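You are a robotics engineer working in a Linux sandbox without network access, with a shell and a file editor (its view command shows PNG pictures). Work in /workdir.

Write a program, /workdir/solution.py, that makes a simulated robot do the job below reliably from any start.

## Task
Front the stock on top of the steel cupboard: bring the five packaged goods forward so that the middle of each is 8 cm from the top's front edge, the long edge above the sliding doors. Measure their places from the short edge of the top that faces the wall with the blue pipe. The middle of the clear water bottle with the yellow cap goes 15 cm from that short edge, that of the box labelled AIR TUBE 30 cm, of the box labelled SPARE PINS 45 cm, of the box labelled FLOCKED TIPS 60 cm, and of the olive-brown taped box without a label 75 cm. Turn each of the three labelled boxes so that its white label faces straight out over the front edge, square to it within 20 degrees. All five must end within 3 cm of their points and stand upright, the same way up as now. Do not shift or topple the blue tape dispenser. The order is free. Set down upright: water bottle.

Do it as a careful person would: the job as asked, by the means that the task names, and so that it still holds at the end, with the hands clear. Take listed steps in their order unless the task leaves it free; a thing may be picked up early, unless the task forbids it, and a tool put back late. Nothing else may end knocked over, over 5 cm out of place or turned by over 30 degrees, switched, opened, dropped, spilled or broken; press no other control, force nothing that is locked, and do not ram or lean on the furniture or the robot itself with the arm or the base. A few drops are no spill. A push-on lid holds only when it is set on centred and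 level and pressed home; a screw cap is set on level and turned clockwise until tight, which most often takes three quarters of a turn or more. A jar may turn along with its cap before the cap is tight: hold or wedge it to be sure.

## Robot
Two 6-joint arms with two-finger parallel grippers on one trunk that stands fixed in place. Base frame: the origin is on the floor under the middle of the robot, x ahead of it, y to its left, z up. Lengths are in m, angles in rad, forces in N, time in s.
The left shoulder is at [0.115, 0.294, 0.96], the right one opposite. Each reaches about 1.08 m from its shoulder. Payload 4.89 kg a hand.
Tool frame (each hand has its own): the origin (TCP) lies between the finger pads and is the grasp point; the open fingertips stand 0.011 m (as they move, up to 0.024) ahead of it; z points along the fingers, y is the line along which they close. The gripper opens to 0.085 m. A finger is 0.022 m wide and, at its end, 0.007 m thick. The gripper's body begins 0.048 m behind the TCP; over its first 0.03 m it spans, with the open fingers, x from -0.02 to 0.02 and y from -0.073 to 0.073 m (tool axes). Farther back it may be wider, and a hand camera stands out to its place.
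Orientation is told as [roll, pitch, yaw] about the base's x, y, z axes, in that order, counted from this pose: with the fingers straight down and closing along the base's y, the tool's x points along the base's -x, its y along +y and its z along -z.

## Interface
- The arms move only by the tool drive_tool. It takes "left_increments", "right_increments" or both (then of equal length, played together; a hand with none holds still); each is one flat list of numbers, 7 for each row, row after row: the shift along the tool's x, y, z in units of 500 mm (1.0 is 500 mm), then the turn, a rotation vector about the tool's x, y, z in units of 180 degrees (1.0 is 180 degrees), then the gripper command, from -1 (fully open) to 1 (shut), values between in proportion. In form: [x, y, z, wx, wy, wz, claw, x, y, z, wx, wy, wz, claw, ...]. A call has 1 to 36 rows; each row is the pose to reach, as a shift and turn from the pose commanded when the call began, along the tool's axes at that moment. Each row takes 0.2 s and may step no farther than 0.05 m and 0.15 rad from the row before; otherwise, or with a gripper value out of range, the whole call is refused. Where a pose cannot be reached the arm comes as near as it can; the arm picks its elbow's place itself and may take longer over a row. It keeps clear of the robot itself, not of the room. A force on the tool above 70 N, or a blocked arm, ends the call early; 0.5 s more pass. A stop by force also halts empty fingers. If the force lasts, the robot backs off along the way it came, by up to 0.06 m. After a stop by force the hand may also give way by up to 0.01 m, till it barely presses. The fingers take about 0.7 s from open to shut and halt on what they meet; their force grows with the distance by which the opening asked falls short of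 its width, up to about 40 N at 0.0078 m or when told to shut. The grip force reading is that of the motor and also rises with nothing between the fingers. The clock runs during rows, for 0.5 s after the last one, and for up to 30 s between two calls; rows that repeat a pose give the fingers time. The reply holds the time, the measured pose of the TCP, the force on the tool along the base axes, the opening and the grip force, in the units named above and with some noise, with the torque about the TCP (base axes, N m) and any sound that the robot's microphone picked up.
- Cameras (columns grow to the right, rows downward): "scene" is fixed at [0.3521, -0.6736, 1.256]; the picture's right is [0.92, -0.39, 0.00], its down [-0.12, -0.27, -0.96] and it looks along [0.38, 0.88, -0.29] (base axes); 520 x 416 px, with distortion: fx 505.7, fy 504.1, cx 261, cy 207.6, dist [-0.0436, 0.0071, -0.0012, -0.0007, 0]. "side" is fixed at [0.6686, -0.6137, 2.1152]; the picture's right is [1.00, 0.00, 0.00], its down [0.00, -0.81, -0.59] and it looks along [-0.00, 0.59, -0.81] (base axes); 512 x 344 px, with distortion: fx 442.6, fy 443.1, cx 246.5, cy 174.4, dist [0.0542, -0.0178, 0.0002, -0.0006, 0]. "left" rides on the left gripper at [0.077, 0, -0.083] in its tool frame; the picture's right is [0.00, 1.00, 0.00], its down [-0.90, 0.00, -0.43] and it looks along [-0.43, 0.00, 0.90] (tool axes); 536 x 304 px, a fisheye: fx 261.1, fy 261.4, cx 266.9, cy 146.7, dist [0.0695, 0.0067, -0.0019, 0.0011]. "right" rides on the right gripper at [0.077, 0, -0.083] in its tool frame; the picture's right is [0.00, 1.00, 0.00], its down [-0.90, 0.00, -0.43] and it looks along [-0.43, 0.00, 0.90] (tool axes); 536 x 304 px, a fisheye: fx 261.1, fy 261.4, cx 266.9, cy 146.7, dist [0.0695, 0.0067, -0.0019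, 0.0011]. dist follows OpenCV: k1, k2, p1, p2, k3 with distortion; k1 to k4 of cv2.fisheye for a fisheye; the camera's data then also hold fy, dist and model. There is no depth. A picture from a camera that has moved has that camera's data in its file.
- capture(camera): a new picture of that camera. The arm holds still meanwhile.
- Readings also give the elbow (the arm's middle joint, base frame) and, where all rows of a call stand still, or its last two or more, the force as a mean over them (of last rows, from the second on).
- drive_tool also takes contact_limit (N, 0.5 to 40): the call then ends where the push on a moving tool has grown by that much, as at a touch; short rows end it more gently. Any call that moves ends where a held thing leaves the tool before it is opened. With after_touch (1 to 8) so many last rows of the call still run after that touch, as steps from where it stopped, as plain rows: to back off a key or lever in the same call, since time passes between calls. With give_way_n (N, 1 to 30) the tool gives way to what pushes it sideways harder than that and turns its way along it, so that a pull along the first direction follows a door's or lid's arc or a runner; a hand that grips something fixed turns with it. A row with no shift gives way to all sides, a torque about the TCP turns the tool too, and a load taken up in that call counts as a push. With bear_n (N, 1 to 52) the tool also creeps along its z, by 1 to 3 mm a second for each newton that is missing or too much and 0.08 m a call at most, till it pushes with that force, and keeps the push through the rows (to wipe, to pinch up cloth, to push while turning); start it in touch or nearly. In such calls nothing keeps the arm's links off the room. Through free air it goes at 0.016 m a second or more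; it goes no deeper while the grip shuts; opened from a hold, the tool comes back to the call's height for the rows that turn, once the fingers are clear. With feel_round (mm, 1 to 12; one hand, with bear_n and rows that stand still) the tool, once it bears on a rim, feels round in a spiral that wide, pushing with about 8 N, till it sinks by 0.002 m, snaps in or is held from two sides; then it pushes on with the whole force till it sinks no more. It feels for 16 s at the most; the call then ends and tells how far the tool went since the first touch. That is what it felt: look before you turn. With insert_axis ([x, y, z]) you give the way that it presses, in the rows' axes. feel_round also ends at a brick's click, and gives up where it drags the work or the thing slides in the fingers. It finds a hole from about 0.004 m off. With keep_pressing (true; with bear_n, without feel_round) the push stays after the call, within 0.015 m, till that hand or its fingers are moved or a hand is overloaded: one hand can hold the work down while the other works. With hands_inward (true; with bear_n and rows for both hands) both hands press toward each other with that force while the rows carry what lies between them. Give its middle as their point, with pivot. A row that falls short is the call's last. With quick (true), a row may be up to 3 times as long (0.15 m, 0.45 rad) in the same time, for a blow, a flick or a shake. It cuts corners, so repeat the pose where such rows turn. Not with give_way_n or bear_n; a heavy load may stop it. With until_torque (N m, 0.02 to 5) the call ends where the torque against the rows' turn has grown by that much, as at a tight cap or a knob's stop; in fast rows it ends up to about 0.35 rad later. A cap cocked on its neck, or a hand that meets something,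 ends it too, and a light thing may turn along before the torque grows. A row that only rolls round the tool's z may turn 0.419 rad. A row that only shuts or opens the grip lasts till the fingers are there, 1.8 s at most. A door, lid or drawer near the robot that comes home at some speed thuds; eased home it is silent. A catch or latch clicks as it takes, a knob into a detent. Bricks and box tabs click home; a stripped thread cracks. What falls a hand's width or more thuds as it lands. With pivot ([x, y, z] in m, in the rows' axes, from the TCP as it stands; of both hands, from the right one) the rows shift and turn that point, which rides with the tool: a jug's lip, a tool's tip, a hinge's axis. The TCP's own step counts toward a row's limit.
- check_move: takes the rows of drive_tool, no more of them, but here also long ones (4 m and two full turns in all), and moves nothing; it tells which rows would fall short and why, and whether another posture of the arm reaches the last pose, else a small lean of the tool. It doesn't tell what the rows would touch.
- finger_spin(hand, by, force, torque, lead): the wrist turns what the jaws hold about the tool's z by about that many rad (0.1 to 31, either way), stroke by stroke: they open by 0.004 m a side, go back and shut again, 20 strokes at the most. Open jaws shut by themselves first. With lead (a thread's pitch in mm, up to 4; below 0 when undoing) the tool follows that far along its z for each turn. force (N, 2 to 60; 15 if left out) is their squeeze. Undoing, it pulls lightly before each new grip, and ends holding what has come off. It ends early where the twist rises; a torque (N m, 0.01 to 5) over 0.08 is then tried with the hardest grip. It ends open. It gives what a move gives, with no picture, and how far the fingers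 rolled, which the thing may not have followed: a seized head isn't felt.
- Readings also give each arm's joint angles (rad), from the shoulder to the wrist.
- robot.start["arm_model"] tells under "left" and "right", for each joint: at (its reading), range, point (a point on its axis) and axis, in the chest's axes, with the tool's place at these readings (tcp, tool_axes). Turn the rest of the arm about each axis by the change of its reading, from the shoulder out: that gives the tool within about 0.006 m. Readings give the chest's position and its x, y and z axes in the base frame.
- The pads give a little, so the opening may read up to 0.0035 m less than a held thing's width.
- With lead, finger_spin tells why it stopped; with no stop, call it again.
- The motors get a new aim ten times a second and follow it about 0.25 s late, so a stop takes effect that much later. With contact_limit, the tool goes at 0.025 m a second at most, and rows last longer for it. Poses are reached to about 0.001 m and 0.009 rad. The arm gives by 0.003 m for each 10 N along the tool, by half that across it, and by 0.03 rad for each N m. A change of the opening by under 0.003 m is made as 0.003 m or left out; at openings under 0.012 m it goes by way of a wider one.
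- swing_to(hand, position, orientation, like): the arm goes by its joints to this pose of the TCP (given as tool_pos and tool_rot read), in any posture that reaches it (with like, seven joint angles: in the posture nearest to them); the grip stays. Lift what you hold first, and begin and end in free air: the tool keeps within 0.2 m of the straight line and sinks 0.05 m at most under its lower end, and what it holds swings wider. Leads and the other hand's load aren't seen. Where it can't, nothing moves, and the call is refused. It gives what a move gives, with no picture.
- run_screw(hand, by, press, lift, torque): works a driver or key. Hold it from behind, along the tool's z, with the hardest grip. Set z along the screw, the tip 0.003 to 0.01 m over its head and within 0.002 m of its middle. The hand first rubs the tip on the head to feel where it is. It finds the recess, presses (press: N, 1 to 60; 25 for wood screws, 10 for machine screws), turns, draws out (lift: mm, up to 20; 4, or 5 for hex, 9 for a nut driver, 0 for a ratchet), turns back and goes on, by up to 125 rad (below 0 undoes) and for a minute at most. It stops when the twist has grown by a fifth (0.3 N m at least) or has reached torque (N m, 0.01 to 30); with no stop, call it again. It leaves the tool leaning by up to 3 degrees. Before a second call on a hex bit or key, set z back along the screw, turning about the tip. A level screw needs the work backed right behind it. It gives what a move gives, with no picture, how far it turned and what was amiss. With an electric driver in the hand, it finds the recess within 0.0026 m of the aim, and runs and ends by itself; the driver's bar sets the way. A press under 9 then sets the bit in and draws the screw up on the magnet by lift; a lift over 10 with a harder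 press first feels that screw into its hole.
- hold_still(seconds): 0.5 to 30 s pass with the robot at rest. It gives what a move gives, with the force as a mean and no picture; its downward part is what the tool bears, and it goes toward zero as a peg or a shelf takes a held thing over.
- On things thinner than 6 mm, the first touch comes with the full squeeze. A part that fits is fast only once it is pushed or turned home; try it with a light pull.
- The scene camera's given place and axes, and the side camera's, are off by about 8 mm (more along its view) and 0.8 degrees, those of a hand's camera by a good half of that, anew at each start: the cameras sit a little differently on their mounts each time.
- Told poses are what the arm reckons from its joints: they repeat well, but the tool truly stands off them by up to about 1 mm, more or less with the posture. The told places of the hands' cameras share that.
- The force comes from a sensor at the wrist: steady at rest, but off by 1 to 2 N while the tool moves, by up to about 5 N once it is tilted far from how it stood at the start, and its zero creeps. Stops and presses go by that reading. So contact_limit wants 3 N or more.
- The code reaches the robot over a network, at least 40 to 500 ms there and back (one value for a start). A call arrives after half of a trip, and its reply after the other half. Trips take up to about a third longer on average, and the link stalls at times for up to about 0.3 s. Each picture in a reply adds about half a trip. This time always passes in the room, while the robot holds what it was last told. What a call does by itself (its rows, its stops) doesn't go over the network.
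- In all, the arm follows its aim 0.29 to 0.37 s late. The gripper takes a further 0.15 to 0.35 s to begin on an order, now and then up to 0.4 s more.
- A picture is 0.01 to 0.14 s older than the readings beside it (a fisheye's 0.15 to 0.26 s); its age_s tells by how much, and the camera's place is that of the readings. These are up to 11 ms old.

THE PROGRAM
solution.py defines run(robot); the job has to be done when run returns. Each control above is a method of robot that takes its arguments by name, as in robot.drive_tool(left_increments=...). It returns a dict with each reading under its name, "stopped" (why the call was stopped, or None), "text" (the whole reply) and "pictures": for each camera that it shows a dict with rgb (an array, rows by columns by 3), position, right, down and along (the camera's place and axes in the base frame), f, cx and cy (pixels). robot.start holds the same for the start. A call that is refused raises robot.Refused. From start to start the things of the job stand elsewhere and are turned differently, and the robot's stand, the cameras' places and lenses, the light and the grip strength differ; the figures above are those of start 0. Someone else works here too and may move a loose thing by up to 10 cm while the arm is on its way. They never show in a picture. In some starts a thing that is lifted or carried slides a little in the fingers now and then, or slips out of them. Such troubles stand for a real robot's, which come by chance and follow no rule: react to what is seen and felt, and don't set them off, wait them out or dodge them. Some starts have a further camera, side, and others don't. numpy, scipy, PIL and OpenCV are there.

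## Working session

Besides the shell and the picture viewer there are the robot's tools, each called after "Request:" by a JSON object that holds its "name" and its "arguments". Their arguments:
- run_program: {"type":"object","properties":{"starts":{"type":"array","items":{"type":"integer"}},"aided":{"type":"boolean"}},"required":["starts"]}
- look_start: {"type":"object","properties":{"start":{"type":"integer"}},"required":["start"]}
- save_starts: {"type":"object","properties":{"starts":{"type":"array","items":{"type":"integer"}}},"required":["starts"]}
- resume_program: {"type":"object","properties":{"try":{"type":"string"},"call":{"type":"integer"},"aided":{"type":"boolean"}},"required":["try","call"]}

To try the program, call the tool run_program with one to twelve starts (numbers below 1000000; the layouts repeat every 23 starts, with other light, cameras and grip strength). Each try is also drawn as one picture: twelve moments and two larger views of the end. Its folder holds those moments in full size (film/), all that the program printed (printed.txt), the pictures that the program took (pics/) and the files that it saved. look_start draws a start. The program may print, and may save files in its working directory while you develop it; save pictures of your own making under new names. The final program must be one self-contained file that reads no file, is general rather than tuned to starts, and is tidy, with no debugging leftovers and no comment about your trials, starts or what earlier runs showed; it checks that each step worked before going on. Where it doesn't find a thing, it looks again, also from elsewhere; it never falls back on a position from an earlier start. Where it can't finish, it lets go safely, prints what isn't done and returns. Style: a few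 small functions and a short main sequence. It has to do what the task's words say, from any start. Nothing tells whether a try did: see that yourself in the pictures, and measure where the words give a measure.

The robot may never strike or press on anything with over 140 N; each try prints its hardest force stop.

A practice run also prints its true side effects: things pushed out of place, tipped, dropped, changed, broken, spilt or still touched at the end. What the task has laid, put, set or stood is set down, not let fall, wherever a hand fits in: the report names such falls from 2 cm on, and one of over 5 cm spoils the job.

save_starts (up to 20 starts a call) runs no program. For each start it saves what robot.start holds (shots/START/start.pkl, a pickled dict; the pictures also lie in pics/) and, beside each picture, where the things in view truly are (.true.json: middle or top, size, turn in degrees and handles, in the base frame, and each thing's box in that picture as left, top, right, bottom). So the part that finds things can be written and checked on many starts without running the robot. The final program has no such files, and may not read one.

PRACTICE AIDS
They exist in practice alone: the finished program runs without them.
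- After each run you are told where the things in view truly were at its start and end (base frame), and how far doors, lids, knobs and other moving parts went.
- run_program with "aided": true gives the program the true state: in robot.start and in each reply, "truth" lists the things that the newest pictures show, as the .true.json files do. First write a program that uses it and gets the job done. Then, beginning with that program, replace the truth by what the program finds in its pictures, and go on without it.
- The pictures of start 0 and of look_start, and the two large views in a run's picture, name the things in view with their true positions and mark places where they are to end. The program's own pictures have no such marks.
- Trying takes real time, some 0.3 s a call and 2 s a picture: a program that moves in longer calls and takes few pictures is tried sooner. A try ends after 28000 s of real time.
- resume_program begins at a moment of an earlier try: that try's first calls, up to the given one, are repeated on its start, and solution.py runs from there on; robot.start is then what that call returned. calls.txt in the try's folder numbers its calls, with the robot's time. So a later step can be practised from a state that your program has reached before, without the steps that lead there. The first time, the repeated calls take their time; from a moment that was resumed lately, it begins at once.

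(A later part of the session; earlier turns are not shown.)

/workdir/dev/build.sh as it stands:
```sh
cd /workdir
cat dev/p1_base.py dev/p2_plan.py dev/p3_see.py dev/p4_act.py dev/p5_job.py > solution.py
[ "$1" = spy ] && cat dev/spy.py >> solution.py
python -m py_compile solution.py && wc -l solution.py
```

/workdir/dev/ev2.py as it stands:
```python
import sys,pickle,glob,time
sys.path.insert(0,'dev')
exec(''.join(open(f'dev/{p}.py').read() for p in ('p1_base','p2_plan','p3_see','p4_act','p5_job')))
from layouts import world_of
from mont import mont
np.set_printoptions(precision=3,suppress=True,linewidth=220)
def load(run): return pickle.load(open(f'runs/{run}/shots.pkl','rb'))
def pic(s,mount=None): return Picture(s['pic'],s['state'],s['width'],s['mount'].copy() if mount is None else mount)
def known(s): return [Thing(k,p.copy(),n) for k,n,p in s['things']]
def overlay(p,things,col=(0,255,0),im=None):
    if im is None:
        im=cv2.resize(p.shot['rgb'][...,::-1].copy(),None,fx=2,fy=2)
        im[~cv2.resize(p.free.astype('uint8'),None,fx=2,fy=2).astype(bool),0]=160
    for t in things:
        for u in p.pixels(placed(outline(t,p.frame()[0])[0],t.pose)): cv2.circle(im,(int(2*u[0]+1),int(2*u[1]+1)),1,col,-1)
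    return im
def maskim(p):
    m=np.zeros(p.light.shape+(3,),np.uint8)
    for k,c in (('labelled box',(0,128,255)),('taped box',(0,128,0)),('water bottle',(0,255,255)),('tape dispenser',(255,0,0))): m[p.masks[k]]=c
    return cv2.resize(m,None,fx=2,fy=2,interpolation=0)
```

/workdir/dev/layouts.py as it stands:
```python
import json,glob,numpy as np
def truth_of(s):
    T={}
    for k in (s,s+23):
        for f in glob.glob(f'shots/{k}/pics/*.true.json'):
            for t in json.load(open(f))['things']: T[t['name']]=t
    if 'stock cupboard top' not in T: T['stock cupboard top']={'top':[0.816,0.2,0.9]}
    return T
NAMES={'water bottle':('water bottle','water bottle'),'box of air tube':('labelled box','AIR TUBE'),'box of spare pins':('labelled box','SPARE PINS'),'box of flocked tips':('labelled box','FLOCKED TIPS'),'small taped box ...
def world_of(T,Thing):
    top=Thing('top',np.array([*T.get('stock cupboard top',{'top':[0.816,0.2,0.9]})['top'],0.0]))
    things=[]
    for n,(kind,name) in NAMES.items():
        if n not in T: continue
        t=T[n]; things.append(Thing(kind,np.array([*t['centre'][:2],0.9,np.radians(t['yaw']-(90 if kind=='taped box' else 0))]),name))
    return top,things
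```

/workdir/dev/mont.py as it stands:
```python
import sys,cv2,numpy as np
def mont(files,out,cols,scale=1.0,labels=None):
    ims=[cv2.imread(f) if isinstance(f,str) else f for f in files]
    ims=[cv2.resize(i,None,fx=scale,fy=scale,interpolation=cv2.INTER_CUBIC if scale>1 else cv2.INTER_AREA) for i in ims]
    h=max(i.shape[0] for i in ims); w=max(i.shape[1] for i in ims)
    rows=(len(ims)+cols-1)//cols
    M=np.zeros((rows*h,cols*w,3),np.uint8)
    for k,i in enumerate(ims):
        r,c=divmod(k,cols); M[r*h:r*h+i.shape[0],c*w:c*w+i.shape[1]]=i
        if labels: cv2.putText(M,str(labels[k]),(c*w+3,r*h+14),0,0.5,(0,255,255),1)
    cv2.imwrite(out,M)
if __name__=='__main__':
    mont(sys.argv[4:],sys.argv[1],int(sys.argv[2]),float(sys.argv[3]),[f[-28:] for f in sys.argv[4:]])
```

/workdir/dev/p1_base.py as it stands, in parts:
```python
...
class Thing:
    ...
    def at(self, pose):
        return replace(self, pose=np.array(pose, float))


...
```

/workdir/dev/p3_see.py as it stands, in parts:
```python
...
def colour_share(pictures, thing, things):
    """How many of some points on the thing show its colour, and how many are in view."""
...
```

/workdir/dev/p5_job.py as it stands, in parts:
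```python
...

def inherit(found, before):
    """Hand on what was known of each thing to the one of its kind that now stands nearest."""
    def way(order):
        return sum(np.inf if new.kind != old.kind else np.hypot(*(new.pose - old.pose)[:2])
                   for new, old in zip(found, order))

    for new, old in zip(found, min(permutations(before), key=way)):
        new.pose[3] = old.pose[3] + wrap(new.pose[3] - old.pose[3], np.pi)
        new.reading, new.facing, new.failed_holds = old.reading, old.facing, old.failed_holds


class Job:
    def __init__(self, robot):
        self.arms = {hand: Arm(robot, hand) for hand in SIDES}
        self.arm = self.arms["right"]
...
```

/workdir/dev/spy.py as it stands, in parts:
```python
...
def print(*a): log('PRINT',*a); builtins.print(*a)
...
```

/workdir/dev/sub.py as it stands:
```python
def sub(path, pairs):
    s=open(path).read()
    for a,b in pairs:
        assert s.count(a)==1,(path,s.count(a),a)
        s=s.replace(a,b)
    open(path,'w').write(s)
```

```bash
cd /workdir; export OMP_NUM_THREADS=1 OPENBLAS_NUM_THREADS=1; cat > dev/t16.py <<'E'
from ev2 import *
from itertools import groupby
for run in sorted(glob.glob('runs/010*')):
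    sh=load(run[5:]); d0=None; out=[]
    for tag,g in groupby(sh,key=lambda s:s['tag']):
        g=list(g)
        k=known(g[0])
        if not k: continue
        if d0 is None: d0=[t for t in k if t.kind=='tape dispenser'][0]
        if not tag.startswith('survey'): continue
        tr=[t for t in world_of(g[-1]['truth'],Thing)[1] if t.kind!='tape dispenser']+[d0]
        P=[pic(s) for s in g]
        r=['%d/%d'%colour_share(P,d0,tr)]
        for sft in ([0.02,0,0,0],[0,0.02,0,0],[0,-0.02,0,0],[0.05,0,0,0]):
            d=d0.at(d0.pose+sft); r.append('%.1f'%np.divide(*colour_share(P,d,tr[:-1]+[d])))
        out.append('%s[%s]'%(r[0],' '.join(r[1:])))
    print(run,*out)
E
python dev/t16.py
```

```text
runs/010_start1 90/95[0.8 0.9 0.8 0.3] 89/96[0.7 0.9 0.8 0.2] 89/96[0.8 0.9 0.8 0.2] 90/96[0.8 0.8 0.8 0.2] 90/95[0.7 0.8 0.8 0.2] 23/24[0.8 0.8 0.8 0.2] 22/24[0.8 0.8 0.8 0.2]
runs/010_start2 26/30[0.8 0.7 0.7 0.7] 17/19[1.0 0.9 0.7 1.0] 26/30[0.8 0.7 0.6 0.7] 49/54[0.8 0.8 0.8 0.7] 48/53[0.8 0.8 0.7 0.7] 38/41[0.8 0.8 0.7 0.6]
runs/010_start3 38/45[0.7 0.8 0.8 0.2] 38/45[0.7 0.8 0.8 0.2] 28/33[0.8 0.8 0.7 0.2] 29/33[0.7 0.8 0.8 0.2] 49/61[0.7 0.8 0.7 0.2] 22/24[0.7 0.8 0.8 0.2] 31/36[0.7 0.9 0.8 0.2]
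runs/010_start5 54/67[0.7 0.6 0.5 0.5] 21/24[0.8 0.7 0.7 0.6] 21/24[0.8 0.7 0.7 0.6] 20/24[0.8 0.7 0.7 0.6] 21/24[0.8 0.7 0.7 0.6] 35/38[0.8 0.8 0.8 0.7]
runs/010_start6 37/41[0.8 0.9 0.7 0.5] 37/41[0.8 0.9 0.7 0.5] 31/35[0.7 0.8 0.7 0.5] 35/40[0.8 0.8 0.7 0.5] 40/48[0.7 0.7 0.6 0.4] 43/48[0.8 0.8 0.7 0.4] 56/60[0.8 0.9 0.8 0.5]
runs/010_start8 33/34[0.8 0.9 0.9 0.4] 33/34[0.8 0.9 0.9 0.3] 22/23[0.9 1.0 0.9 0.4] 22/23[0.9 1.0 0.8 0.4] 21/22[0.8 1.0 0.8 0.4] 21/22[0.9 1.0 0.8 0.3]
```

```bash
cd /workdir; cat runs/010_start1/log.txt | cut -c1-220 | head -120; cat dev/sub.py
```

```text
SURVEY #25 11 pics water b -1.1,3.1,0 | tape di 3.7,0.4,-0 | taped b 1.2,1.7,0 | SPARE P -0.2,1.4,0 | AIR TUB -0.1,3.6,-0 | FLOCKED 0.5,1.1,0 read False
  top [ 0.815  0.154  0.9   -0.   ] [0.816, 0.15, 0.9] [array([ 1.017, -5.973, -5.895,  5.888, -1.378,  3.434]), array([-0.294,  0.679, -9.988, -1.145, -4.268, -3.285])] [('SPARE PINS', array([-1.637,  0.   , -2.105]), n
MOVE #25 left water bottle 0.085 [ 0.627  0.367  1.104 -0.093 -0.     0.   ] [[0.627, 0.367, 0.92, -0.0], [0.67, 0.454, 0.92, -0.0]] cpu 3
  glance water b -1.4,2.0,0
  glance water b -0.9,1.5,0
  glance water b 0.1,1.1,0
   #33 68.8 l 1 claw 0.0240 [0.6278, 0.3652, 1.1046] w 0.0311 19.5 F [0.7, -0.9, 0.1]  
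   #34 70.5 l 4 claw 0.0240 [0.6267, 0.3659, 1.1234] w 0.0311 19.2 F [0.2, -0.9, -4.5]  
   truth: water bottle [0.628, 0.364, 1.006] -70.0 -> [0.627, 0.364, 1.025] -69.0 tilt 0
   #35 73.4 l 10 claw 0.0240 [0.6702, 0.454, 1.1243] w 0.0311 19.2 F [0.4, -0.8, -4.4]  
   truth: water bottle [0.627, 0.364, 1.025] -69.0 -> [0.672, 0.453, 1.026] -69.0 tilt 1
   #36 76.4 l 13 claw 0.0240 [0.6707, 0.4544, 1.1048] w 0.0311 18.8 F [0.5, -0.6, -2.0] stopped in row 11 (left hand): the force on the tool changed by as much as was asked; the commanded pose now lies on the row's line,
   truth: water bottle [0.672, 0.453, 1.026] -69.0 -> [0.672, 0.453, 1.007] -69.0 tilt 1
SURVEY #57 9 pics water b -0.3,4.0,0 | tape di 3.6,1.3,-0 | taped b 1.4,1.7,0 | SPARE P -0.0,1.5,0 | AIR TUB 0.2,3.8,-0 | FLOCKED 0.4,1.5,0 read True
MOVE #57 left SPARE PINS 0.085 [ 0.806  0.158  0.936 -0.957 -0.     0.   ] [[0.806, 0.158, 0.92, -0.957], [0.67, 0.154, 0.92, -1.571]] cpu 8
  glance SPARE P -0.6,3.3,0
  glance SPARE P -0.8,3.5,0
  glance SPARE P -1.2,3.5,-1
   #66 140.1 l 1 claw 0.0608 [0.8052, 0.16, 0.9364] w 0.0644 9.3 F [0.7, -0.6, -0.3]  
   #67 141.8 l 4 claw 0.0608 [0.8053, 0.161, 0.956] w 0.0644 10.0 F [0.2, -0.5, -1.6]  
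   truth: box of spare pins [0.806, 0.157, 0.93] -55.0 -> [0.806, 0.158, 0.949] -55.0 tilt 0
   #68 144.5 l 9 claw 0.0608 [0.6698, 0.1543, 0.9548] w 0.0644 9.0 F [0.1, -0.7, -1.7]  
   truth: box of spare pins [0.806, 0.158, 0.949] -55.0 -> [0.669, 0.151, 0.948] -90.0 tilt 1
   #69 147.3 l 12 claw 0.0608 [0.6702, 0.1538, 0.9364] w 0.0644 9.3 F [0.5, -0.5, -0.7] stopped in row 10 (left hand): the force on the tool changed by as much as was asked; the commanded pose now lies on the row's line,
   truth: box of spare pins [0.669, 0.151, 0.948] -90.0 -> [0.669, 0.151, 0.93] -90.0 tilt 0
SURVEY #90 9 pics water b -0.5,3.8,0 | tape di 3.5,1.0,-0 | taped b 1.8,1.6,0 | SPARE P -0.6,1.2,-0 | AIR TUB 0.1,3.6,-0 | FLOCKED 0.4,1.4,0 read True
MOVE #90 left AIR TUBE 0.085 [0.828 0.407 0.936 0.956 0.    0.   ] [[0.828, 0.407, 0.92, -2.185], [0.67, 0.304, 0.92, -1.571]] cpu 14
  glance AIR TUB -0.1,0.5,0
  glance AIR TUB -0.5,0.6,0
  glance AIR TUB -0.4,0.3,0
   #99 213.6 l 1 claw 0.0608 [0.8272, 0.4037, 0.9367] w 0.0644 9.2 F [0.0, -0.5, 0.4]  
   #100 215.2 l 4 claw 0.0608 [0.8274, 0.4036, 0.9552] w 0.0644 9.0 F [-0.3, -0.6, -1.3]  
   truth: box of air tube [0.828, 0.403, 0.93] -125.0 -> [0.828, 0.403, 0.949] -125.0 tilt 1
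   #101 218.6 l 11 claw 0.0608 [0.6702, 0.304, 0.9564] w 0.0644 9.4 F [0.9, -0.9, -0.7]  
   truth: box of air tube [0.828, 0.403, 0.949] -125.0 -> [0.67, 0.304, 0.95] -90.0 tilt 0
   #102 221.5 l 13 claw 0.0608 [0.6704, 0.3041, 0.9364] w 0.0644 9.6 F [0.2, -0.5, 1.5] stopped in row 10 (left hand): the force on the tool changed by as much as was asked; the commanded pose now lies on the row's line,
   truth: box of air tube [0.67, 0.304, 0.95] -90.0 -> [0.67, 0.304, 0.93] -90.0 tilt 0
SURVEY #123 9 pics water b -0.6,3.6,0 | tape di 3.4,1.4,-0 | taped b 1.6,1.7,0 | SPARE P -0.7,1.2,-0 | AIR TUB -1.7,2.1,-0 | FLOCKED 0.5,1.3,0 read True
MOVE #123 left taped box 0.0 [ 1.007  0.121  0.976 -0.309 -0.167 -0.524] [[1.0, 0.12, 0.9, -1.569], [0.965, 0.124, 0.9, -1.569], [0.86, 0.154, 0.9, -1.569]] cpu 22
   #125 275.6 l 1 claw 0.0000 [0.2993, 0.4787, 1.2602] w 0.0 14.6 F [0.2, -1.0, 0.5]  
   #126 280.7 l 21 claw 0.0000 [0.9567, 0.1362, 1.0627] w 0.0 14.7 F [1.5, -1.7, 0.1]  
  glance taped b -1.3,3.5,0
   #128 282.9 l 4 claw 0.0000 [0.9792, 0.1299, 1.0197] w 0.0 14.4 F [1.2, -1.5, 0.6]  
  glance taped b -1.2,2.9,0
   #130 284.8 l 2 claw 0.0000 [0.9792, 0.1303, 1.0187] w 0.0 14.5 F [1.5, -1.5, 0.9]  
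   #131 286.3 l 3 claw 0.0000 [1.0031, 0.1226, 0.9906] w 0.0 14.7 F [1.8, -1.5, 0.2]  
   #132 288.9 l 11 claw 0.0000 [1.0037, 0.1222, 0.9765] w 0.0 14.9 F [1.8, -1.9, 1.4] stopped in row 9 (left hand): the force on the tool changed by as much as was asked; the commanded pose now lies on the row's line, as
   #133 291.2 l 7 claw 0.0000 [0.9727, 0.1251, 0.976] w 0.0 9.9 F [4.1, -1.8, 6.2]  
   truth: small taped box [0.998, 0.118, 0.925] 0.0 -> [0.969, 0.121, 0.925] 0.0 tilt 0
   #134 295.5 l 17 claw 0.0000 [0.8673, 0.1543, 0.9762] w 0.0 10.0 F [4.0, -2.3, 6.1]  
   truth: small taped box [0.969, 0.121, 0.925] 0.0 -> [0.869, 0.149, 0.925] 0.0 tilt 0
   #135 297.6 l 6 claw 0.0000 [0.8166, 0.171, 1.0581] w 0.0 15.1 F [1.7, -2.0, 0.0]  
   #136 300.9 l 12 claw 0.0000 [0.5202, 0.24, 1.3203] w 0.0 14.7 F [1.6, -1.2, 0.5]  
SURVEY #155 9 pics water b -0.5,3.6,0 | tape di 3.4,1.2,-0 | taped b 0.7,1.6,1 | SPARE P -0.6,1.2,-0 | AIR TUB -1.6,2.1,-0 | FLOCKED 0.4,1.1,0 read True
MOVE #155 left taped box 0.085 [ 0.868  0.151  0.926 -1.56  -0.     0.   ] [[0.868, 0.151, 0.92, -1.56], [0.67, -0.146, 0.92, -1.571]] cpu 28
  glance taped b 0.4,4.1,0
  glance taped b -0.0,3.9,0
  glance taped b 0.5,3.6,1
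   #165 363.2 l 1 claw 0.0708 [0.8676, 0.1539, 0.9272] w 0.0743 9.3 F [0.1, -0.9, 3.2]  
   #166 365.0 l 4 claw 0.0708 [0.8668, 0.1522, 0.9451] w 0.074 8.8 F [0.4, -1.0, -0.9]  
   truth: small taped box [0.867, 0.149, 0.925] 0.0 -> [0.866, 0.147, 0.943] 0.0 tilt 0
   #167 369.6 l 19 claw 0.0708 [0.6718, -0.1467, 0.9458] w 0.074 9.0 F [0.5, -0.6, -0.6]  
   truth: small taped box [0.866, 0.147, 0.943] 0.0 -> [0.67, -0.151, 0.944] 0.0 tilt 0
   #168 372.8 l 13 claw 0.0708 [0.6713, -0.1463, 0.927] w 0.074 9.3 F [0.4, -0.8, 0.6] stopped in row 11 (left hand): the force on the tool changed by as much as was asked; the commanded pose now lies on the row's line, 
   truth: small taped box [0.67, -0.151, 0.944] 0.0 -> [0.67, -0.151, 0.925] 0.0 tilt 0
SURVEY #189 9 pics water b -0.5,3.7,0 | tape di 3.6,1.1,-0 | taped b -0.3,1.2,1 | AIR TUB -1.4,2.2,-0 | SPARE P -0.6,1.2,-0 | FLOCKED 0.3,1.4,0 read True
MOVE #189 right FLOCKED TIPS 0.0 [ 0.997 -0.071  0.984  1.857  0.192 -0.515] [[0.994, -0.072, 0.9, -2.092], [0.965, 0.019, 0.9, -2.092], [0.93, 0.054, 0.9, -2.092], [0.83, 0.094, 0.9, -2.092]] cpu 35
   #190 422.5 r 1 claw 0.0000 [0.6795, -0.2601, 1.2912] w 0.0 16.1 F [-1.2, -0.8, 0.2]  
   #191 425.6 r 11 claw 0.0000 [0.9465, -0.0884, 1.0676] w 0.0 16.1 F [-0.3, -0.5, 0.4]  
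  glance FLOCKED -0.9,0.0,1
   #193 427.8 r 4 claw 0.0000 [0.9724, -0.0817, 1.0267] w 0.0 16.3 F [-1.0, -0.7, 0.2]  
  glance FLOCKED -1.3,-0.3,0
   #195 429.5 r 2 claw 0.0000 [0.9715, -0.0824, 1.0266] w 0.0 16.3 F [-0.7, -0.8, 0.1]  
   #196 431.0 r 3 claw 0.0000 [0.9948, -0.0731, 0.9988] w 0.0 16.0 F [-0.3, -0.8, 0.5]  
   #197 433.6 r 11 claw 0.0000 [0.9959, -0.0731, 0.9816] w 0.0 16.6 F [-0.7, -0.5, 1.6] stopped in row 10 (right hand): the force on the tool changed by as much as was asked; the commanded pose now lies on the row's line
   #198 437.7 r 16 claw 0.0000 [0.9695, 0.0186, 0.981] w 0.0 16.0 F [3.0, -1.1, 8.2]  
   truth: box of flocked tips [0.994, -0.073, 0.93] -120.0 -> [0.968, 0.015, 0.93] -110.0 tilt 0
   #199 440.7 r 10 claw 0.0000 [0.935, 0.0533, 0.981] w 0.0 16.3 F [1.4, -2.5, 6.7]  
   truth: box of flocked tips [0.968, 0.015, 0.93] -110.0 -> [0.935, 0.051, 0.93] -120.0 tilt 0
   #200 445.0 r 17 claw 0.0000 [0.8348, 0.0943, 0.981] w 0.0 15.9 F [2.2, -1.4, 7.3]  
   truth: box of flocked tips [0.935, 0.051, 0.93] -120.0 -> [0.838, 0.092, 0.93] -125.0 tilt 0
   #201 447.1 r 6 claw 0.0000 [0.7828, 0.0753, 1.0653] w 0.0 16.0 F [-0.3, -0.4, -0.2]  
   #202 451.4 r 17 claw 0.0000 [0.5002, 0.1108, 1.2804] w 0.0 16.4 F [-0.1, 0.0, -0.2]  
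SURVEY #206 2 pics water b 0.9,6.1,0 | tape di 3.7,1.3,-1 | taped b -0.2,0.5,1 | SPARE P -1.4,0.3,0 | FLOCKED -0.1,1.2,-1 | AIR TUB -1.7,1.5,-0 read True
MOVE #206 left FLOCKED TIPS 0.085 [0.836 0.092 0.936 0.95  0.    0.   ] [[0.836, 0.092, 0.92, -2.191], [0.755, 0.019, 0.92, -1.571], [0.67, 0.004, 0.92, -1.571]] cpu 36
  glance FLOCKED -0.3,1.7,-0
  glance FLOCKED 0.1,0.8,-0
  glance FLOCKED 0.1,0.3,-0
   #215 477.7 l 1 claw 0.0608 [0.836, 0.0918, 0.9366] w 0.0644 9.3 F [0.1, -0.7, 0.1]  
   #216 479.4 l 4 claw 0.0608 [0.8357, 0.0917, 0.9555] w 0.0644 9.8 F [0.5, -0.4, -1.2]  
   truth: box of flocked tips [0.836, 0.091, 0.93] -125.0 -> [0.836, 0.091, 0.949] -125.0 tilt 0
   #217 483.3 l 15 claw 0.0608 [0.67, 0.0047, 0.9554] w 0.0644 9.2 F [0.4, -0.1, -1.4]  
   truth: box of flocked tips [0.836, 0.091, 0.949] -125.0 -> [0.669, 0.005, 0.949] -90.0 tilt 0
   #218 486.0 l 12 claw 0.0608 [0.6699, 0.0047, 0.9365] w 0.0644 9.6 F [0.1, -0.5, -0.5] stopped in row 10 (left hand): the force on the tool changed by as much as was asked; the commanded pose now lies on the row's line
   truth: box of flocked tips [0.669, 0.005, 0.949] -90.0 -> [0.669, 0.005, 0.93] -90.0 tilt 0
SURVEY #224 2 pics water b -0.7,3.2,0 | tape di 3.9,-1.9,1 | taped b 0.2,3.7,1 | SPARE P -1.1,1.2,-1 | FLOCKED -0.8,1.0,0 | AIR TUB -2.1,2.5,0 read True
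PRINT Done: all five goods are fronted.
real 785.1576976776123 calls 225 pics 79
def sub(path, pairs):
    s=open(path).read()
    for a,b in pairs:
        assert s.count(a)==1,(path,s.count(a),a)
        s=s.replace(a,b)
    open(path,'w').write(s)
```

```bash
cd /workdir; grep -h -A14 "^MOVE.*water" runs/010_start[2358]/log.txt | grep -v glance | cut -c1-200 | head -70; grep -l "leaves\|left the\|slip" runs/*/log.txt runs/*/printed.txt runs/*/calls.txt
```

```text
MOVE #25 left water bottle 0.085 [0.761 0.424 1.104 0.006 0.    0.   ] [[0.761, 0.424, 0.92, 0.01], [0.619, 0.501, 0.92, 0.01]] cpu 3
   #33 66.4 l 1 claw 0.0240 [0.7599, 0.4223, 1.1036] w 0.0313 30.4 F [-0.6, -0.5, 0.4]  
   #34 68.0 l 4 claw 0.0240 [0.7606, 0.4223, 1.1234] w 0.0313 30.7 F [-0.1, -0.1, -4.9]  
   truth: water bottle [0.76, 0.422, 1.006] 13.0 -> [0.76, 0.423, 1.026] 12.0 tilt 0
   #35 72.1 l 15 claw 0.0240 [0.6189, 0.5006, 1.1244] w 0.0313 30.3 F [-0.1, -0.2, -3.6]  
   truth: water bottle [0.76, 0.423, 1.026] 12.0 -> [0.619, 0.5, 1.027] 12.0 tilt 0
   #36 74.9 l 13 claw 0.0240 [0.6191, 0.5008, 1.1038] w 0.0313 30.4 F [-0.6, -0.8, -2.5] stopped in row 11 (left hand): the force on the tool changed by as much as was asked; the commanded pose now li
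   truth: water bottle [0.619, 0.5, 1.027] 12.0 -> [0.619, 0.5, 1.007] 12.0 tilt 0
SURVEY #44 3 pics water b -2.1,1.6,0 | tape di 6.2,-0.1,0 | taped b 1.8,0.9,0 | SPARE P -0.4,1.0,0 | AIR TUB 1.4,2.6,-2 | FLOCKED 0.3,0.6,0 read True
MOVE #44 left FLOCKED TIPS 0.085 [0.804 0.036 0.936 1.05  0.    0.   ] [[0.804, 0.036, 0.92, -2.092], [0.623, 0.051, 0.92, -1.561]] cpu 5
--
MOVE #68 left water bottle 0.085 [ 0.873  0.519  1.104  0.121  0.036 -0.298] [[0.873, 0.519, 0.92, -0.0], [0.622, 0.498, 0.92, -0.0]] cpu 8
   #76 147.0 l 1 claw 0.0240 [0.8707, 0.5223, 1.1039] w 0.0312 43.6 F [-0.8, -0.1, 3.4]  
   #77 148.6 l 4 claw 0.0240 [0.8713, 0.522, 1.1233] w 0.0312 43.6 F [-1.3, -0.5, -3.7]  
   truth: water bottle [0.868, 0.522, 1.006] 70.0 -> [0.868, 0.521, 1.026] 70.0 tilt 0
   #78 153.8 l 22 claw 0.0240 [0.6218, 0.4987, 1.1245] w 0.0312 43.7 F [-0.7, -0.3, -3.3]  
   truth: water bottle [0.868, 0.521, 1.026] 70.0 -> [0.619, 0.497, 1.027] 70.0 tilt 1
   #79 156.6 l 13 claw 0.0240 [0.6214, 0.4987, 1.1045] w 0.0312 43.8 F [-1.0, -0.6, -1.5] stopped in row 11 (left hand): the force on the tool changed by as much as was asked; the commanded pose now l
   truth: water bottle [0.619, 0.497, 1.027] 70.0 -> [0.618, 0.497, 1.007] 70.0 tilt 1
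SURVEY #87 3 pics water b 1.5,1.0,0 | tape di -22.8,4.6,-23 | taped b 2.4,-2.1,0 | SPARE P 0.2,-1.4,1 | AIR TUB 0.4,-0.4,1 | FLOCKED 0.0,-2.4,0 read True
MOVE #87 left taped box 0.0 [ 0.949  0.204  0.976  0.261  0.142 -0.531] [[0.942, 0.205, 0.9, -1.569], [0.872, 0.228, 0.9, -1.569]] cpu 11
   #88 173.7 l 1 claw 0.0000 [0.5607, 0.0199, 1.2798] w 0.0 26.9 F [-1.5, -0.2, 0.8]  
   #89 176.9 l 12 claw 0.0000 [0.9003, 0.1902, 1.062] w 0.0 26.8 F [-1.7, -0.1, 1.1]  
--
MOVE #71 left water bottle 0.085 [ 0.814  0.596  1.104  0.23   0.068 -0.292] [[0.814, 0.596, 0.92, 0.01], [0.619, 0.499, 0.92, 0.01]] cpu 8
   #79 183.9 l 1 claw 0.0240 [0.8139, 0.595, 1.1042] w 0.0304 31.7 F [-0.6, -0.8, 1.2]  
   #80 185.7 l 4 claw 0.0240 [0.8142, 0.5951, 1.1239] w 0.0304 32.2 F [-0.8, -0.9, -3.0]  
   truth: water bottle [0.813, 0.595, 1.006] 42.0 -> [0.812, 0.595, 1.027] 41.0 tilt 1
   #81 190.8 l 20 claw 0.0240 [0.6194, 0.4985, 1.1238] w 0.0304 32.0 F [-0.9, -0.8, -3.1]  
   truth: water bottle [0.812, 0.595, 1.027] 41.0 -> [0.617, 0.499, 1.026] 41.0 tilt 1
   #82 194.1 l 13 claw 0.0240 [0.6195, 0.4986, 1.1047] w 0.0304 32.1 F [-0.9, -0.9, -1.3] stopped in row 11 (left hand): the force on the tool changed by as much as was asked; the commanded pose now l
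   truth: water bottle [0.617, 0.499, 1.026] 41.0 -> [0.617, 0.499, 1.007] 41.0 tilt 1
SURVEY #90 3 pics water b -0.8,-0.0,0 | tape di 3.4,-2.7,-0 | taped b 0.3,-0.5,-1 | SPARE P -0.8,-0.9,0 | FLOCKED -1.6,-0.8,0 | AIR TUB 0.4,-0.4,0 read True
MOVE #90 left AIR TUBE 0.085 [0.905 0.452 0.936 0.963 0.    0.   ] [[0.905, 0.452, 0.92, -2.179], [0.621, 0.349, 0.92, -1.561]] cpu 10
--
MOVE #25 left water bottle 0.085 [ 0.784  0.4    1.104 -0.028 -0.     0.   ] [[0.784, 0.4, 0.92, -0.0], [0.67, 0.5, 0.92, -0.0]] cpu 3
   #33 74.9 l 1 claw 0.0240 [0.7836, 0.3999, 1.1047] w 0.0307 14.9 F [0.1, -0.6, 0.4]  
   #34 76.7 l 4 claw 0.0240 [0.7832, 0.3988, 1.1232] w 0.0307 14.9 F [-0.2, -0.3, -3.9]  
   truth: water bottle [0.784, 0.4, 1.006] 16.0 -> [0.784, 0.4, 1.025] 16.0 tilt 1
   #35 80.6 l 14 claw 0.0240 [0.6698, 0.5, 1.1235] w 0.0307 14.8 F [0.4, -0.6, -4.4]  
   truth: water bottle [0.784, 0.4, 1.025] 16.0 -> [0.671, 0.5, 1.025] 16.0 tilt 0
   #36 83.5 l 12 claw 0.0240 [0.6698, 0.5003, 1.1048] w 0.0307 14.8 F [0.3, 0.0, -1.7] stopped in row 10 (left hand): the force on the tool changed by as much as was asked; the commanded pose now lies
   truth: water bottle [0.671, 0.5, 1.025] 16.0 -> [0.671, 0.5, 1.007] 16.0 tilt 0
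SURVEY #44 3 pics water b -0.5,0.6,0 | tape di 3.4,-1.7,-0 | taped b -2.1,-0.6,-0 | FLOCKED -1.4,-0.8,0 | AIR TUB 0.1,-0.4,-1 | SPARE P -0.1,-1.4,2 read True
MOVE #44 left FLOCKED TIPS 0.085 [ 0.841  0.08   0.939  1.05   0.217 -0.124] [[0.841, 0.08, 0.92, -2.092], [0.67, 0.05, 0.92, -1.571]] cpu 5
```

```bash
cd /workdir; python - <<'E'
import sys; sys.path.insert(0,'dev')
from sub import sub
sub('dev/p5_job.py',[
('''def inherit(found, before):
    """Hand on what was known of each thing to the one of its kind that now stands nearest."""
''','''def inherit(pictures, found, before):
    """Hand on what was known of each thing to the one of its kind that now stands nearest.

    The rounded dispenser is measured well only by many views: it keeps its pose while that fits."""
'''),
('''        new.reading, new.facing, new.failed_holds = old.reading, old.facing, old.failed_holds
''','''        new.reading, new.facing, new.failed_holds = old.reading, old.facing, old.failed_holds
        if new.kind == "tape dispenser":
            shares = [colour_share(pictures, t, [other for other in found if other is not new]) for t in (old, new)]
            was, now = (shown / max(in_view, 1) for shown, in_view in shares)
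            new.pose = old.pose if was > now - 0.12 else new.pose
'''),
('inherit(found, before)\n                self','inherit(pictures, found, before)\n                self'),
])
E
sh dev/build.sh spy
```

```text
1073 solution.py
```

Request:
{"name": "run_program", "arguments": {"starts": [9,10,11,12,13,14,15,16,17,18,19,20], "aided": true}}

```text
start 9: the program ran to its end; ended at 287 s after 133 calls; force stops 0; side effects: none; picture: runs/011_start9/film.png
truly, at the start (base frame, m): water bottle middle [0.787, 0.512, 1.006], turned 132.0 degrees; stock cupboard top top [0.766, 0.15, 0.9], turned -90.0 degrees; box of air tube middle [0.899, 0.329, 0.93], turned -125.0 degrees; box of spare pins middle [0.939, 0.114, 0.93], turned -55.0 degrees; box of flocked tips middle [0.61, -0.101, 0.93], turned -120.0 degrees; small taped box middle [0.949, -0.075, 0.925], turned 0.0 degrees; tape dispenser middle [0.852, -0.257, 0.936], turned 3.0 degrees; lid middle [0.787, 0.512, 1.11], turned 131.0 degrees
truly, at the end (base frame, m): water bottle middle [0.621, 0.451, 1.006], turned 132.0 degrees; stock cupboard top top [0.766, 0.15, 0.9], turned -90.0 degrees; box of air tube middle [0.62, 0.301, 0.93], turned -90.0 degrees; box of spare pins middle [0.621, 0.148, 0.93], turned -90.0 degrees; box of flocked tips middle [0.622, 0.0, 0.93], turned -89.0 degrees; small taped box middle [0.624, -0.153, 0.925], turned 1.0 degrees; tape dispenser middle [0.852, -0.257, 0.936], turned 3.0 degrees; lid middle [0.621, 0.451, 1.11], turned 132.0 degrees
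truly, parts that move: right stock cupboard sliding door slides from 0 (shut) to 290 (open) mm: 0 at the start, 0 to 0 on the way, 0 at the end
Done: all five goods are fronted.

start 10: the program ran to its end; ended at 258 s after 132 calls; force stops 0; side effects: none; picture: runs/011_start10/film.png
truly, at the start (base frame, m): water bottle middle [0.899, 0.523, 1.006], turned 66.0 degrees; stock cupboard top top [0.816, 0.2, 0.9], turned -90.0 degrees; box of air tube middle [0.75, 0.357, 0.93], turned -125.0 degrees; box of spare pins middle [0.794, 0.173, 0.93], turned -55.0 degrees; box of flocked tips middle [0.886, -0.041, 0.93], turned -120.0 degrees; small taped box middle [0.922, 0.191, 0.925], turned 0.0 degrees; tape dispenser middle [0.868, -0.193, 0.936], turned -47.0 degrees; lid middle [0.899, 0.523, 1.11], turned 66.0 degrees
truly, at the end (base frame, m): water bottle middle [0.668, 0.5, 1.006], turned 66.0 degrees; stock cupboard top top [0.816, 0.2, 0.9], turned -90.0 degrees; box of air tube middle [0.67, 0.348, 0.93], turned -90.0 degrees; box of spare pins middle [0.67, 0.199, 0.93], turned -90.0 degrees; box of flocked tips middle [0.671, 0.052, 0.93], turned -90.0 degrees; small taped box middle [0.67, -0.101, 0.925], turned 0.0 degrees; tape dispenser middle [0.868, -0.193, 0.936], turned -47.0 degrees; lid middle [0.668, 0.5, 1.11], turned 66.0 degrees
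truly, parts that move: right stock cupboard sliding door slides from 0 (shut) to 290 (open) mm: 0 at the start, 0 to 0 on the way, 0 at the end; left stock cupboard sliding door slides from 0 (shut) to 290 (open) mm: 0 at the start, 0 to 0 on the way, 0 at the end
Looking again: the AIR TUBE has moved.
Done: all five goods are fronted.

start 11: the program ran to its end; ended at 278 s after 130 calls; force stops 0; side effects: none; picture: runs/011_start11/film.png
truly, at the start (base frame, m): water bottle middle [0.681, 0.4, 1.006], turned 124.0 degrees; stock cupboard top top [0.766, 0.2, 0.9], turned -90.0 degrees; box of air tube middle [0.899, 0.548, 0.93], turned -125.0 degrees; box of spare pins middle [0.806, 0.278, 0.93], turned -55.0 degrees; box of flocked tips middle [0.797, 0.121, 0.93], turned -120.0 degrees; small taped box middle [0.93, -0.005, 0.925], turned 0.0 degrees; tape dispenser middle [0.881, -0.206, 0.936], turned -6.0 degrees; lid middle [0.681, 0.4, 1.11], turned 124.0 degrees
truly, at the end (base frame, m): water bottle middle [0.618, 0.499, 1.006], turned 126.0 degrees; stock cupboard top top [0.766, 0.2, 0.9], turned -90.0 degrees; box of air tube middle [0.62, 0.349, 0.93], turned -90.0 degrees; box of spare pins middle [0.62, 0.199, 0.93], turned -90.0 degrees; box of flocked tips middle [0.621, 0.049, 0.93], turned -90.0 degrees; small taped box middle [0.621, -0.102, 0.925], turned 1.0 degrees; tape dispenser middle [0.881, -0.206, 0.936], turned -6.0 degrees; lid middle [0.618, 0.499, 1.11], turned 126.0 degrees
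truly, parts that move: right stock cupboard sliding door slides from 0 (shut) to 290 (open) mm: 0 at the start, 0 to 0 on the way, 0 at the end; left stock cupboard sliding door slides from 0 (shut) to 290 (open) mm: 0 at the start, 0 to 0 on the way, 0 at the end
Done: all five goods are fronted.

start 12: the program ran to its end; ended at 276 s after 138 calls; force stops 0; side effects: none; picture: runs/011_start12/film.png
truly, at the start (base frame, m): water bottle middle [0.937, 0.569, 1.006], turned -42.0 degrees; box of air tube middle [0.763, 0.599, 0.93], turned -125.0 degrees; box of spare pins middle [0.921, 0.219, 0.93], turned -55.0 degrees; box of flocked tips middle [0.771, 0.217, 0.93], turned -120.0 degrees; small taped box middle [0.925, 0.361, 0.925], turned 0.0 degrees; tape dispenser middle [0.886, -0.102, 0.936], turned 180.0 degrees
truly, at the end (base frame, m): water bottle middle [0.617, 0.551, 1.006], turned -42.0 degrees; stock cupboard top top [0.766, 0.25, 0.9], turned -90.0 degrees; box of air tube middle [0.618, 0.402, 0.93], turned -89.0 degrees; box of spare pins middle [0.62, 0.25, 0.93], turned -89.0 degrees; box of flocked tips middle [0.622, 0.101, 0.93], turned -89.0 degrees; small taped box middle [0.623, -0.05, 0.925], turned 1.0 degrees; tape dispenser middle [0.886, -0.102, 0.936], turned 180.0 degrees; lid middle [0.617, 0.551, 1.11], turned -42.0 degrees
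Done: all five goods are fronted.

start 13: the program ran to its end; ended at 256 s after 146 calls; force stops 0; side effects: none; picture: runs/011_start13/film.png
truly, at the start (base frame, m): water bottle middle [0.639, 0.386, 1.006], turned -75.0 degrees; stock cupboard top top [0.766, 0.2, 0.9], turned -90.0 degrees; box of air tube middle [0.827, 0.4, 0.93], turned -125.0 degrees; box of spare pins middle [0.818, 0.256, 0.93], turned -55.0 degrees; box of flocked tips middle [0.761, 0.008, 0.93], turned -120.0 degrees; small taped box middle [0.948, 0.201, 0.925], turned 0.0 degrees; tape dispenser middle [0.881, -0.015, 0.936], turned 103.0 degrees; lid middle [0.639, 0.386, 1.11], turned -75.0 degrees
truly, at the end (base frame, m): water bottle middle [0.619, 0.5, 1.006], turned -75.0 degrees; stock cupboard top top [0.766, 0.2, 0.9], turned -90.0 degrees; box of air tube middle [0.622, 0.352, 0.93], turned -91.0 degrees; box of spare pins middle [0.623, 0.197, 0.93], turned -89.0 degrees; box of flocked tips middle [0.624, 0.058, 0.93], turned -90.0 degrees; small taped box middle [0.622, -0.091, 0.925], turned 0.0 degrees; tape dispenser middle [0.881, -0.015, 0.936], turned 103.0 degrees; lid middle [0.619, 0.5, 1.11], turned -75.0 degrees
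truly, parts that move: right stock cupboard sliding door slides from 0 (shut) to 290 (open) mm: 0 at the start, 0 to 0 on the way, 0 at the end; left stock cupboard sliding door slides from 0 (shut) to 290 (open) mm: 0 at the start, 0 to 0 on the way, 0 at the end
Looking again: the AIR TUBE has moved.
Done: all five goods are fronted.

start 14: the program ran to its end; ended at 298 s after 140 calls; force stops 0; side effects: none; picture: runs/011_start14/film.png
truly, at the start (base frame, m): water bottle middle [0.949, 0.329, 1.006], turned -84.0 degrees; stock cupboard top top [0.766, 0.15, 0.9], turned -90.0 degrees; box of air tube middle [0.831, 0.299, 0.93], turned -125.0 degrees; box of spare pins middle [0.703, 0.161, 0.93], turned -55.0 degrees; box of flocked tips middle [0.655, -0.159, 0.93], turned -120.0 degrees; small taped box middle [0.942, 0.028, 0.925], turned 0.0 degrees; tape dispenser middle [0.877, -0.214, 0.936], turned 8.0 degrees
truly, at the end (base frame, m): water bottle middle [0.617, 0.448, 1.006], turned -84.0 degrees; stock cupboard top top [0.766, 0.15, 0.9], turned -90.0 degrees; box of air tube middle [0.621, 0.3, 0.93], turned -91.0 degrees; box of spare pins middle [0.62, 0.148, 0.93], turned -89.0 degrees; box of flocked tips middle [0.622, 0.0, 0.93], turned -90.0 degrees; small taped box middle [0.621, -0.151, 0.925], turned 0.0 degrees; tape dispenser middle [0.877, -0.214, 0.936], turned 8.0 degrees; lid middle [0.617, 0.448, 1.11], turned -84.0 degrees
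truly, parts that move: right stock cupboard sliding door slides from 0 (shut) to 290 (open) mm: 0 at the start, 0 to 0 on the way, 0 at the end; left stock cupboard sliding door slides from 0 (shut) to 290 (open) mm: 0 at the start, 0 to 0 on the way, 0 at the end
Done: all five goods are fronted.

start 15: the program ran to its end; ended at 219 s after 115 calls; force stops 0; side effects: none; picture: runs/011_start15/film.png
truly, at the start (base frame, m): water bottle middle [0.716, 0.447, 1.006], turned -135.0 degrees; stock cupboard top top [0.766, 0.25, 0.9], turned -90.0 degrees; box of air tube middle [0.881, 0.633, 0.93], turned -125.0 degrees; box of spare pins middle [0.926, 0.262, 0.93], turned -55.0 degrees; box of flocked tips middle [0.778, 0.125, 0.93], turned -120.0 degrees; small taped box middle [0.815, -0.015, 0.925], turned 0.0 degrees; tape dispenser middle [0.768, -0.152, 0.936], turned 27.0 degrees; lid middle [0.716, 0.447, 1.11], turned -135.0 degrees
truly, at the end (base frame, m): water bottle middle [0.62, 0.55, 1.006], turned -134.0 degrees; stock cupboard top top [0.766, 0.25, 0.9], turned -90.0 degrees; box of air tube middle [0.622, 0.401, 0.93], turned -90.0 degrees; box of spare pins middle [0.622, 0.25, 0.93], turned -90.0 degrees; box of flocked tips middle [0.622, 0.099, 0.93], turned -90.0 degrees; small taped box middle [0.622, -0.049, 0.925], turned 0.0 degrees; tape dispenser middle [0.768, -0.152, 0.936], turned 27.0 degrees; lid middle [0.62, 0.55, 1.11], turned -134.0 degrees
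truly, parts that move: right stock cupboard sliding door slides from 0 (shut) to 290 (open) mm: 0 at the start, 0 to 0 on the way, 0 at the end; left stock cupboard sliding door slides from 0 (shut) to 290 (open) mm: 0 at the start, 0 to 0 on the way, 0 at the end
Done: all five goods are fronted.

start 16: the program ran to its end; ended at 265 s after 120 calls; force stops 0; side effects: none; picture: runs/011_start16/film.png
truly, at the start (base frame, m): water bottle middle [0.952, 0.554, 1.006], turned -150.0 degrees; stock cupboard top top [0.766, 0.25, 0.9], turned -90.0 degrees; box of air tube middle [0.935, 0.412, 0.93], turned -125.0 degrees; box of spare pins middle [0.799, 0.286, 0.93], turned -55.0 degrees; box of flocked tips middle [0.776, 0.006, 0.93], turned -120.0 degrees; small taped box middle [0.904, 0.111, 0.925], turned 0.0 degrees; tape dispenser middle [0.865, -0.107, 0.936], turned -1.0 degrees
truly, at the end (base frame, m): water bottle middle [0.617, 0.549, 1.006], turned -150.0 degrees; stock cupboard top top [0.766, 0.25, 0.9], turned -90.0 degrees; box of air tube middle [0.618, 0.401, 0.93], turned -90.0 degrees; box of spare pins middle [0.621, 0.249, 0.93], turned -89.0 degrees; box of flocked tips middle [0.621, 0.102, 0.93], turned -89.0 degrees; small taped box middle [0.624, -0.05, 0.925], turned 0.0 degrees; tape dispenser middle [0.865, -0.107, 0.936], turned -1.0 degrees; lid middle [0.617, 0.549, 1.11], turned -150.0 degrees
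truly, parts that move: right stock cupboard sliding door slides from 0 (shut) to 290 (open) mm: 0 at the start, 0 to 0 on the way, 0 at the end; left stock cupboard sliding door slides from 0 (shut) to 290 (open) mm: 0 at the start, 0 to 0 on the way, 0 at the end
Done: all five goods are fronted.

start 17: the program ran to its end; ended at 270 s after 120 calls; force stops 0; side effects: none; picture: runs/011_start17/film.png
truly, at the start (base frame, m): water bottle middle [0.661, 0.379, 1.006], turned -74.0 degrees; stock cupboard top top [0.766, 0.15, 0.9], turned -90.0 degrees; box of air tube middle [0.935, 0.398, 0.93], turned -125.0 degrees; box of spare pins middle [0.936, 0.183, 0.93], turned -55.0 degrees; box of flocked tips middle [0.638, -0.107, 0.93], turned -120.0 degrees; small taped box middle [0.785, 0.05, 0.925], turned 0.0 degrees; tape dispenser middle [0.921, -0.136, 0.936], turned 89.0 degrees; lid middle [0.661, 0.379, 1.11], turned -74.0 degrees
truly, at the end (base frame, m): water bottle middle [0.619, 0.45, 1.006], turned -74.0 degrees; stock cupboard top top [0.766, 0.15, 0.9], turned -90.0 degrees; box of air tube middle [0.621, 0.301, 0.93], turned -90.0 degrees; box of spare pins middle [0.62, 0.153, 0.93], turned -90.0 degrees; box of flocked tips middle [0.62, 0.0, 0.93], turned -90.0 degrees; small taped box middle [0.621, -0.133, 0.925], turned 0.0 degrees; tape dispenser middle [0.921, -0.136, 0.936], turned 89.0 degrees; lid middle [0.619, 0.45, 1.11], turned -74.0 degrees
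truly, parts that move: right stock cupboard sliding door slides from 0 (shut) to 290 (open) mm: 0 at the start, 0 to 0 on the way, 0 at the end; left stock cupboard sliding door slides from 0 (shut) to 290 (open) mm: 0 at the start, 0 to 0 on the way, 0 at the end
Looking again: the SPARE PINS has moved.
Done: all five goods are fronted.

start 18: the program ran to its end; ended at 333 s after 159 calls; force stops 0; side effects: none; picture: runs/011_start18/film.png
truly, at the start (base frame, m): water bottle middle [0.928, 0.566, 1.006], turned -62.0 degrees; stock cupboard top top [0.766, 0.15, 0.9], turned -90.0 degrees; box of air tube middle [0.828, 0.402, 0.93], turned -125.0 degrees; box of spare pins middle [0.722, 0.155, 0.93], turned -55.0 degrees; box of flocked tips middle [0.76, -0.038, 0.93], turned -120.0 degrees; small taped box middle [0.951, -0.028, 0.925], turned 0.0 degrees; tape dispenser middle [0.808, -0.203, 0.936], turned 64.0 degrees
truly, at the end (base frame, m): water bottle middle [0.615, 0.451, 1.006], turned -62.0 degrees; stock cupboard top top [0.766, 0.15, 0.9], turned -90.0 degrees; box of air tube middle [0.621, 0.301, 0.93], turned -90.0 degrees; box of spare pins middle [0.623, 0.147, 0.93], turned -89.0 degrees; box of flocked tips middle [0.624, 0.0, 0.93], turned -90.0 degrees; small taped box middle [0.626, -0.15, 0.925], turned 1.0 degrees; tape dispenser middle [0.808, -0.203, 0.936], turned 64.0 degrees; lid middle [0.615, 0.451, 1.11], turned -62.0 degrees
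truly, parts that move: right stock cupboard sliding door slides from 0 (shut) to 290 (open) mm: 0 at the start, 0 to 0 on the way, 0 at the end; left stock cupboard sliding door slides from 0 (shut) to 290 (open) mm: 0 at the start, 0 to 0 on the way, 0 at the end
Done: all five goods are fronted.

start 19: the program ran to its end; ended at 260 s after 128 calls; force stops 0; side effects: none; picture: runs/011_start19/film.png
truly, at the start (base frame, m): water bottle middle [0.8, 0.671, 1.006], turned -86.0 degrees; stock cupboard top top [0.766, 0.25, 0.9], turned -90.0 degrees; box of air tube middle [0.904, 0.417, 0.93], turned -125.0 degrees; box of spare pins middle [0.764, 0.275, 0.93], turned -55.0 degrees; box of flocked tips middle [0.773, -0.055, 0.93], turned -120.0 degrees; small taped box middle [0.926, 0.116, 0.925], turned 0.0 degrees; tape dispenser middle [0.919, -0.118, 0.936], turned 60.0 degrees; lid middle [0.8, 0.671, 1.11], turned -86.0 degrees
truly, at the end (base frame, m): water bottle middle [0.616, 0.55, 1.006], turned -86.0 degrees; stock cupboard top top [0.766, 0.25, 0.9], turned -90.0 degrees; box of air tube middle [0.62, 0.397, 0.93], turned -89.0 degrees; box of spare pins middle [0.622, 0.249, 0.93], turned -90.0 degrees; box of flocked tips middle [0.623, 0.098, 0.93], turned -89.0 degrees; small taped box middle [0.624, -0.04, 0.925], turned 0.0 degrees; tape dispenser middle [0.919, -0.118, 0.936], turned 60.0 degrees; lid middle [0.616, 0.55, 1.11], turned -86.0 degrees
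truly, parts that move: right stock cupboard sliding door slides from 0 (shut) to 290 (open) mm: 0 at the start, 0 to 0 on the way, 0 at the end; left stock cupboard sliding door slides from 0 (shut) to 290 (open) mm: 0 at the start, 0 to 0 on the way, 0 at the end
Done: all five goods are fronted.

start 20: the program ran to its end; ended at 293 s after 151 calls; force stops 0; side effects: none; picture: runs/011_start20/film.png
truly, at the start (base frame, m): water bottle middle [0.78, 0.426, 1.006], turned -134.0 degrees; stock cupboard top top [0.766, 0.25, 0.9], turned -90.0 degrees; box of air tube middle [0.936, 0.368, 0.93], turned -125.0 degrees; box of spare pins middle [0.783, 0.263, 0.93], turned -55.0 degrees; box of flocked tips middle [0.64, -0.025, 0.93], turned -120.0 degrees; small taped box middle [0.889, 0.059, 0.925], turned 0.0 degrees; tape dispenser middle [0.911, -0.087, 0.936], turned 141.0 degrees; lid middle [0.78, 0.426, 1.11], turned -135.0 degrees
truly, at the end (base frame, m): water bottle middle [0.619, 0.549, 1.006], turned -134.0 degrees; stock cupboard top top [0.766, 0.25, 0.9], turned -90.0 degrees; box of air tube middle [0.62, 0.4, 0.93], turned -89.0 degrees; box of spare pins middle [0.622, 0.25, 0.93], turned -89.0 degrees; box of flocked tips middle [0.623, 0.099, 0.93], turned -90.0 degrees; small taped box middle [0.624, -0.051, 0.925], turned 0.0 degrees; tape dispenser middle [0.911, -0.087, 0.936], turned 141.0 degrees; lid middle [0.619, 0.549, 1.11], turned -134.0 degrees
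truly, parts that move: right stock cupboard sliding door slides from 0 (shut) to 290 (open) mm: 0 at the start, 0 to 0 on the way, 0 at the end; left stock cupboard sliding door slides from 0 (shut) to 290 (open) mm: 0 at the start, 0 to 0 on the way, 0 at the end
Looking again: the FLOCKED TIPS has moved.
Done: all five goods are fronted.
```

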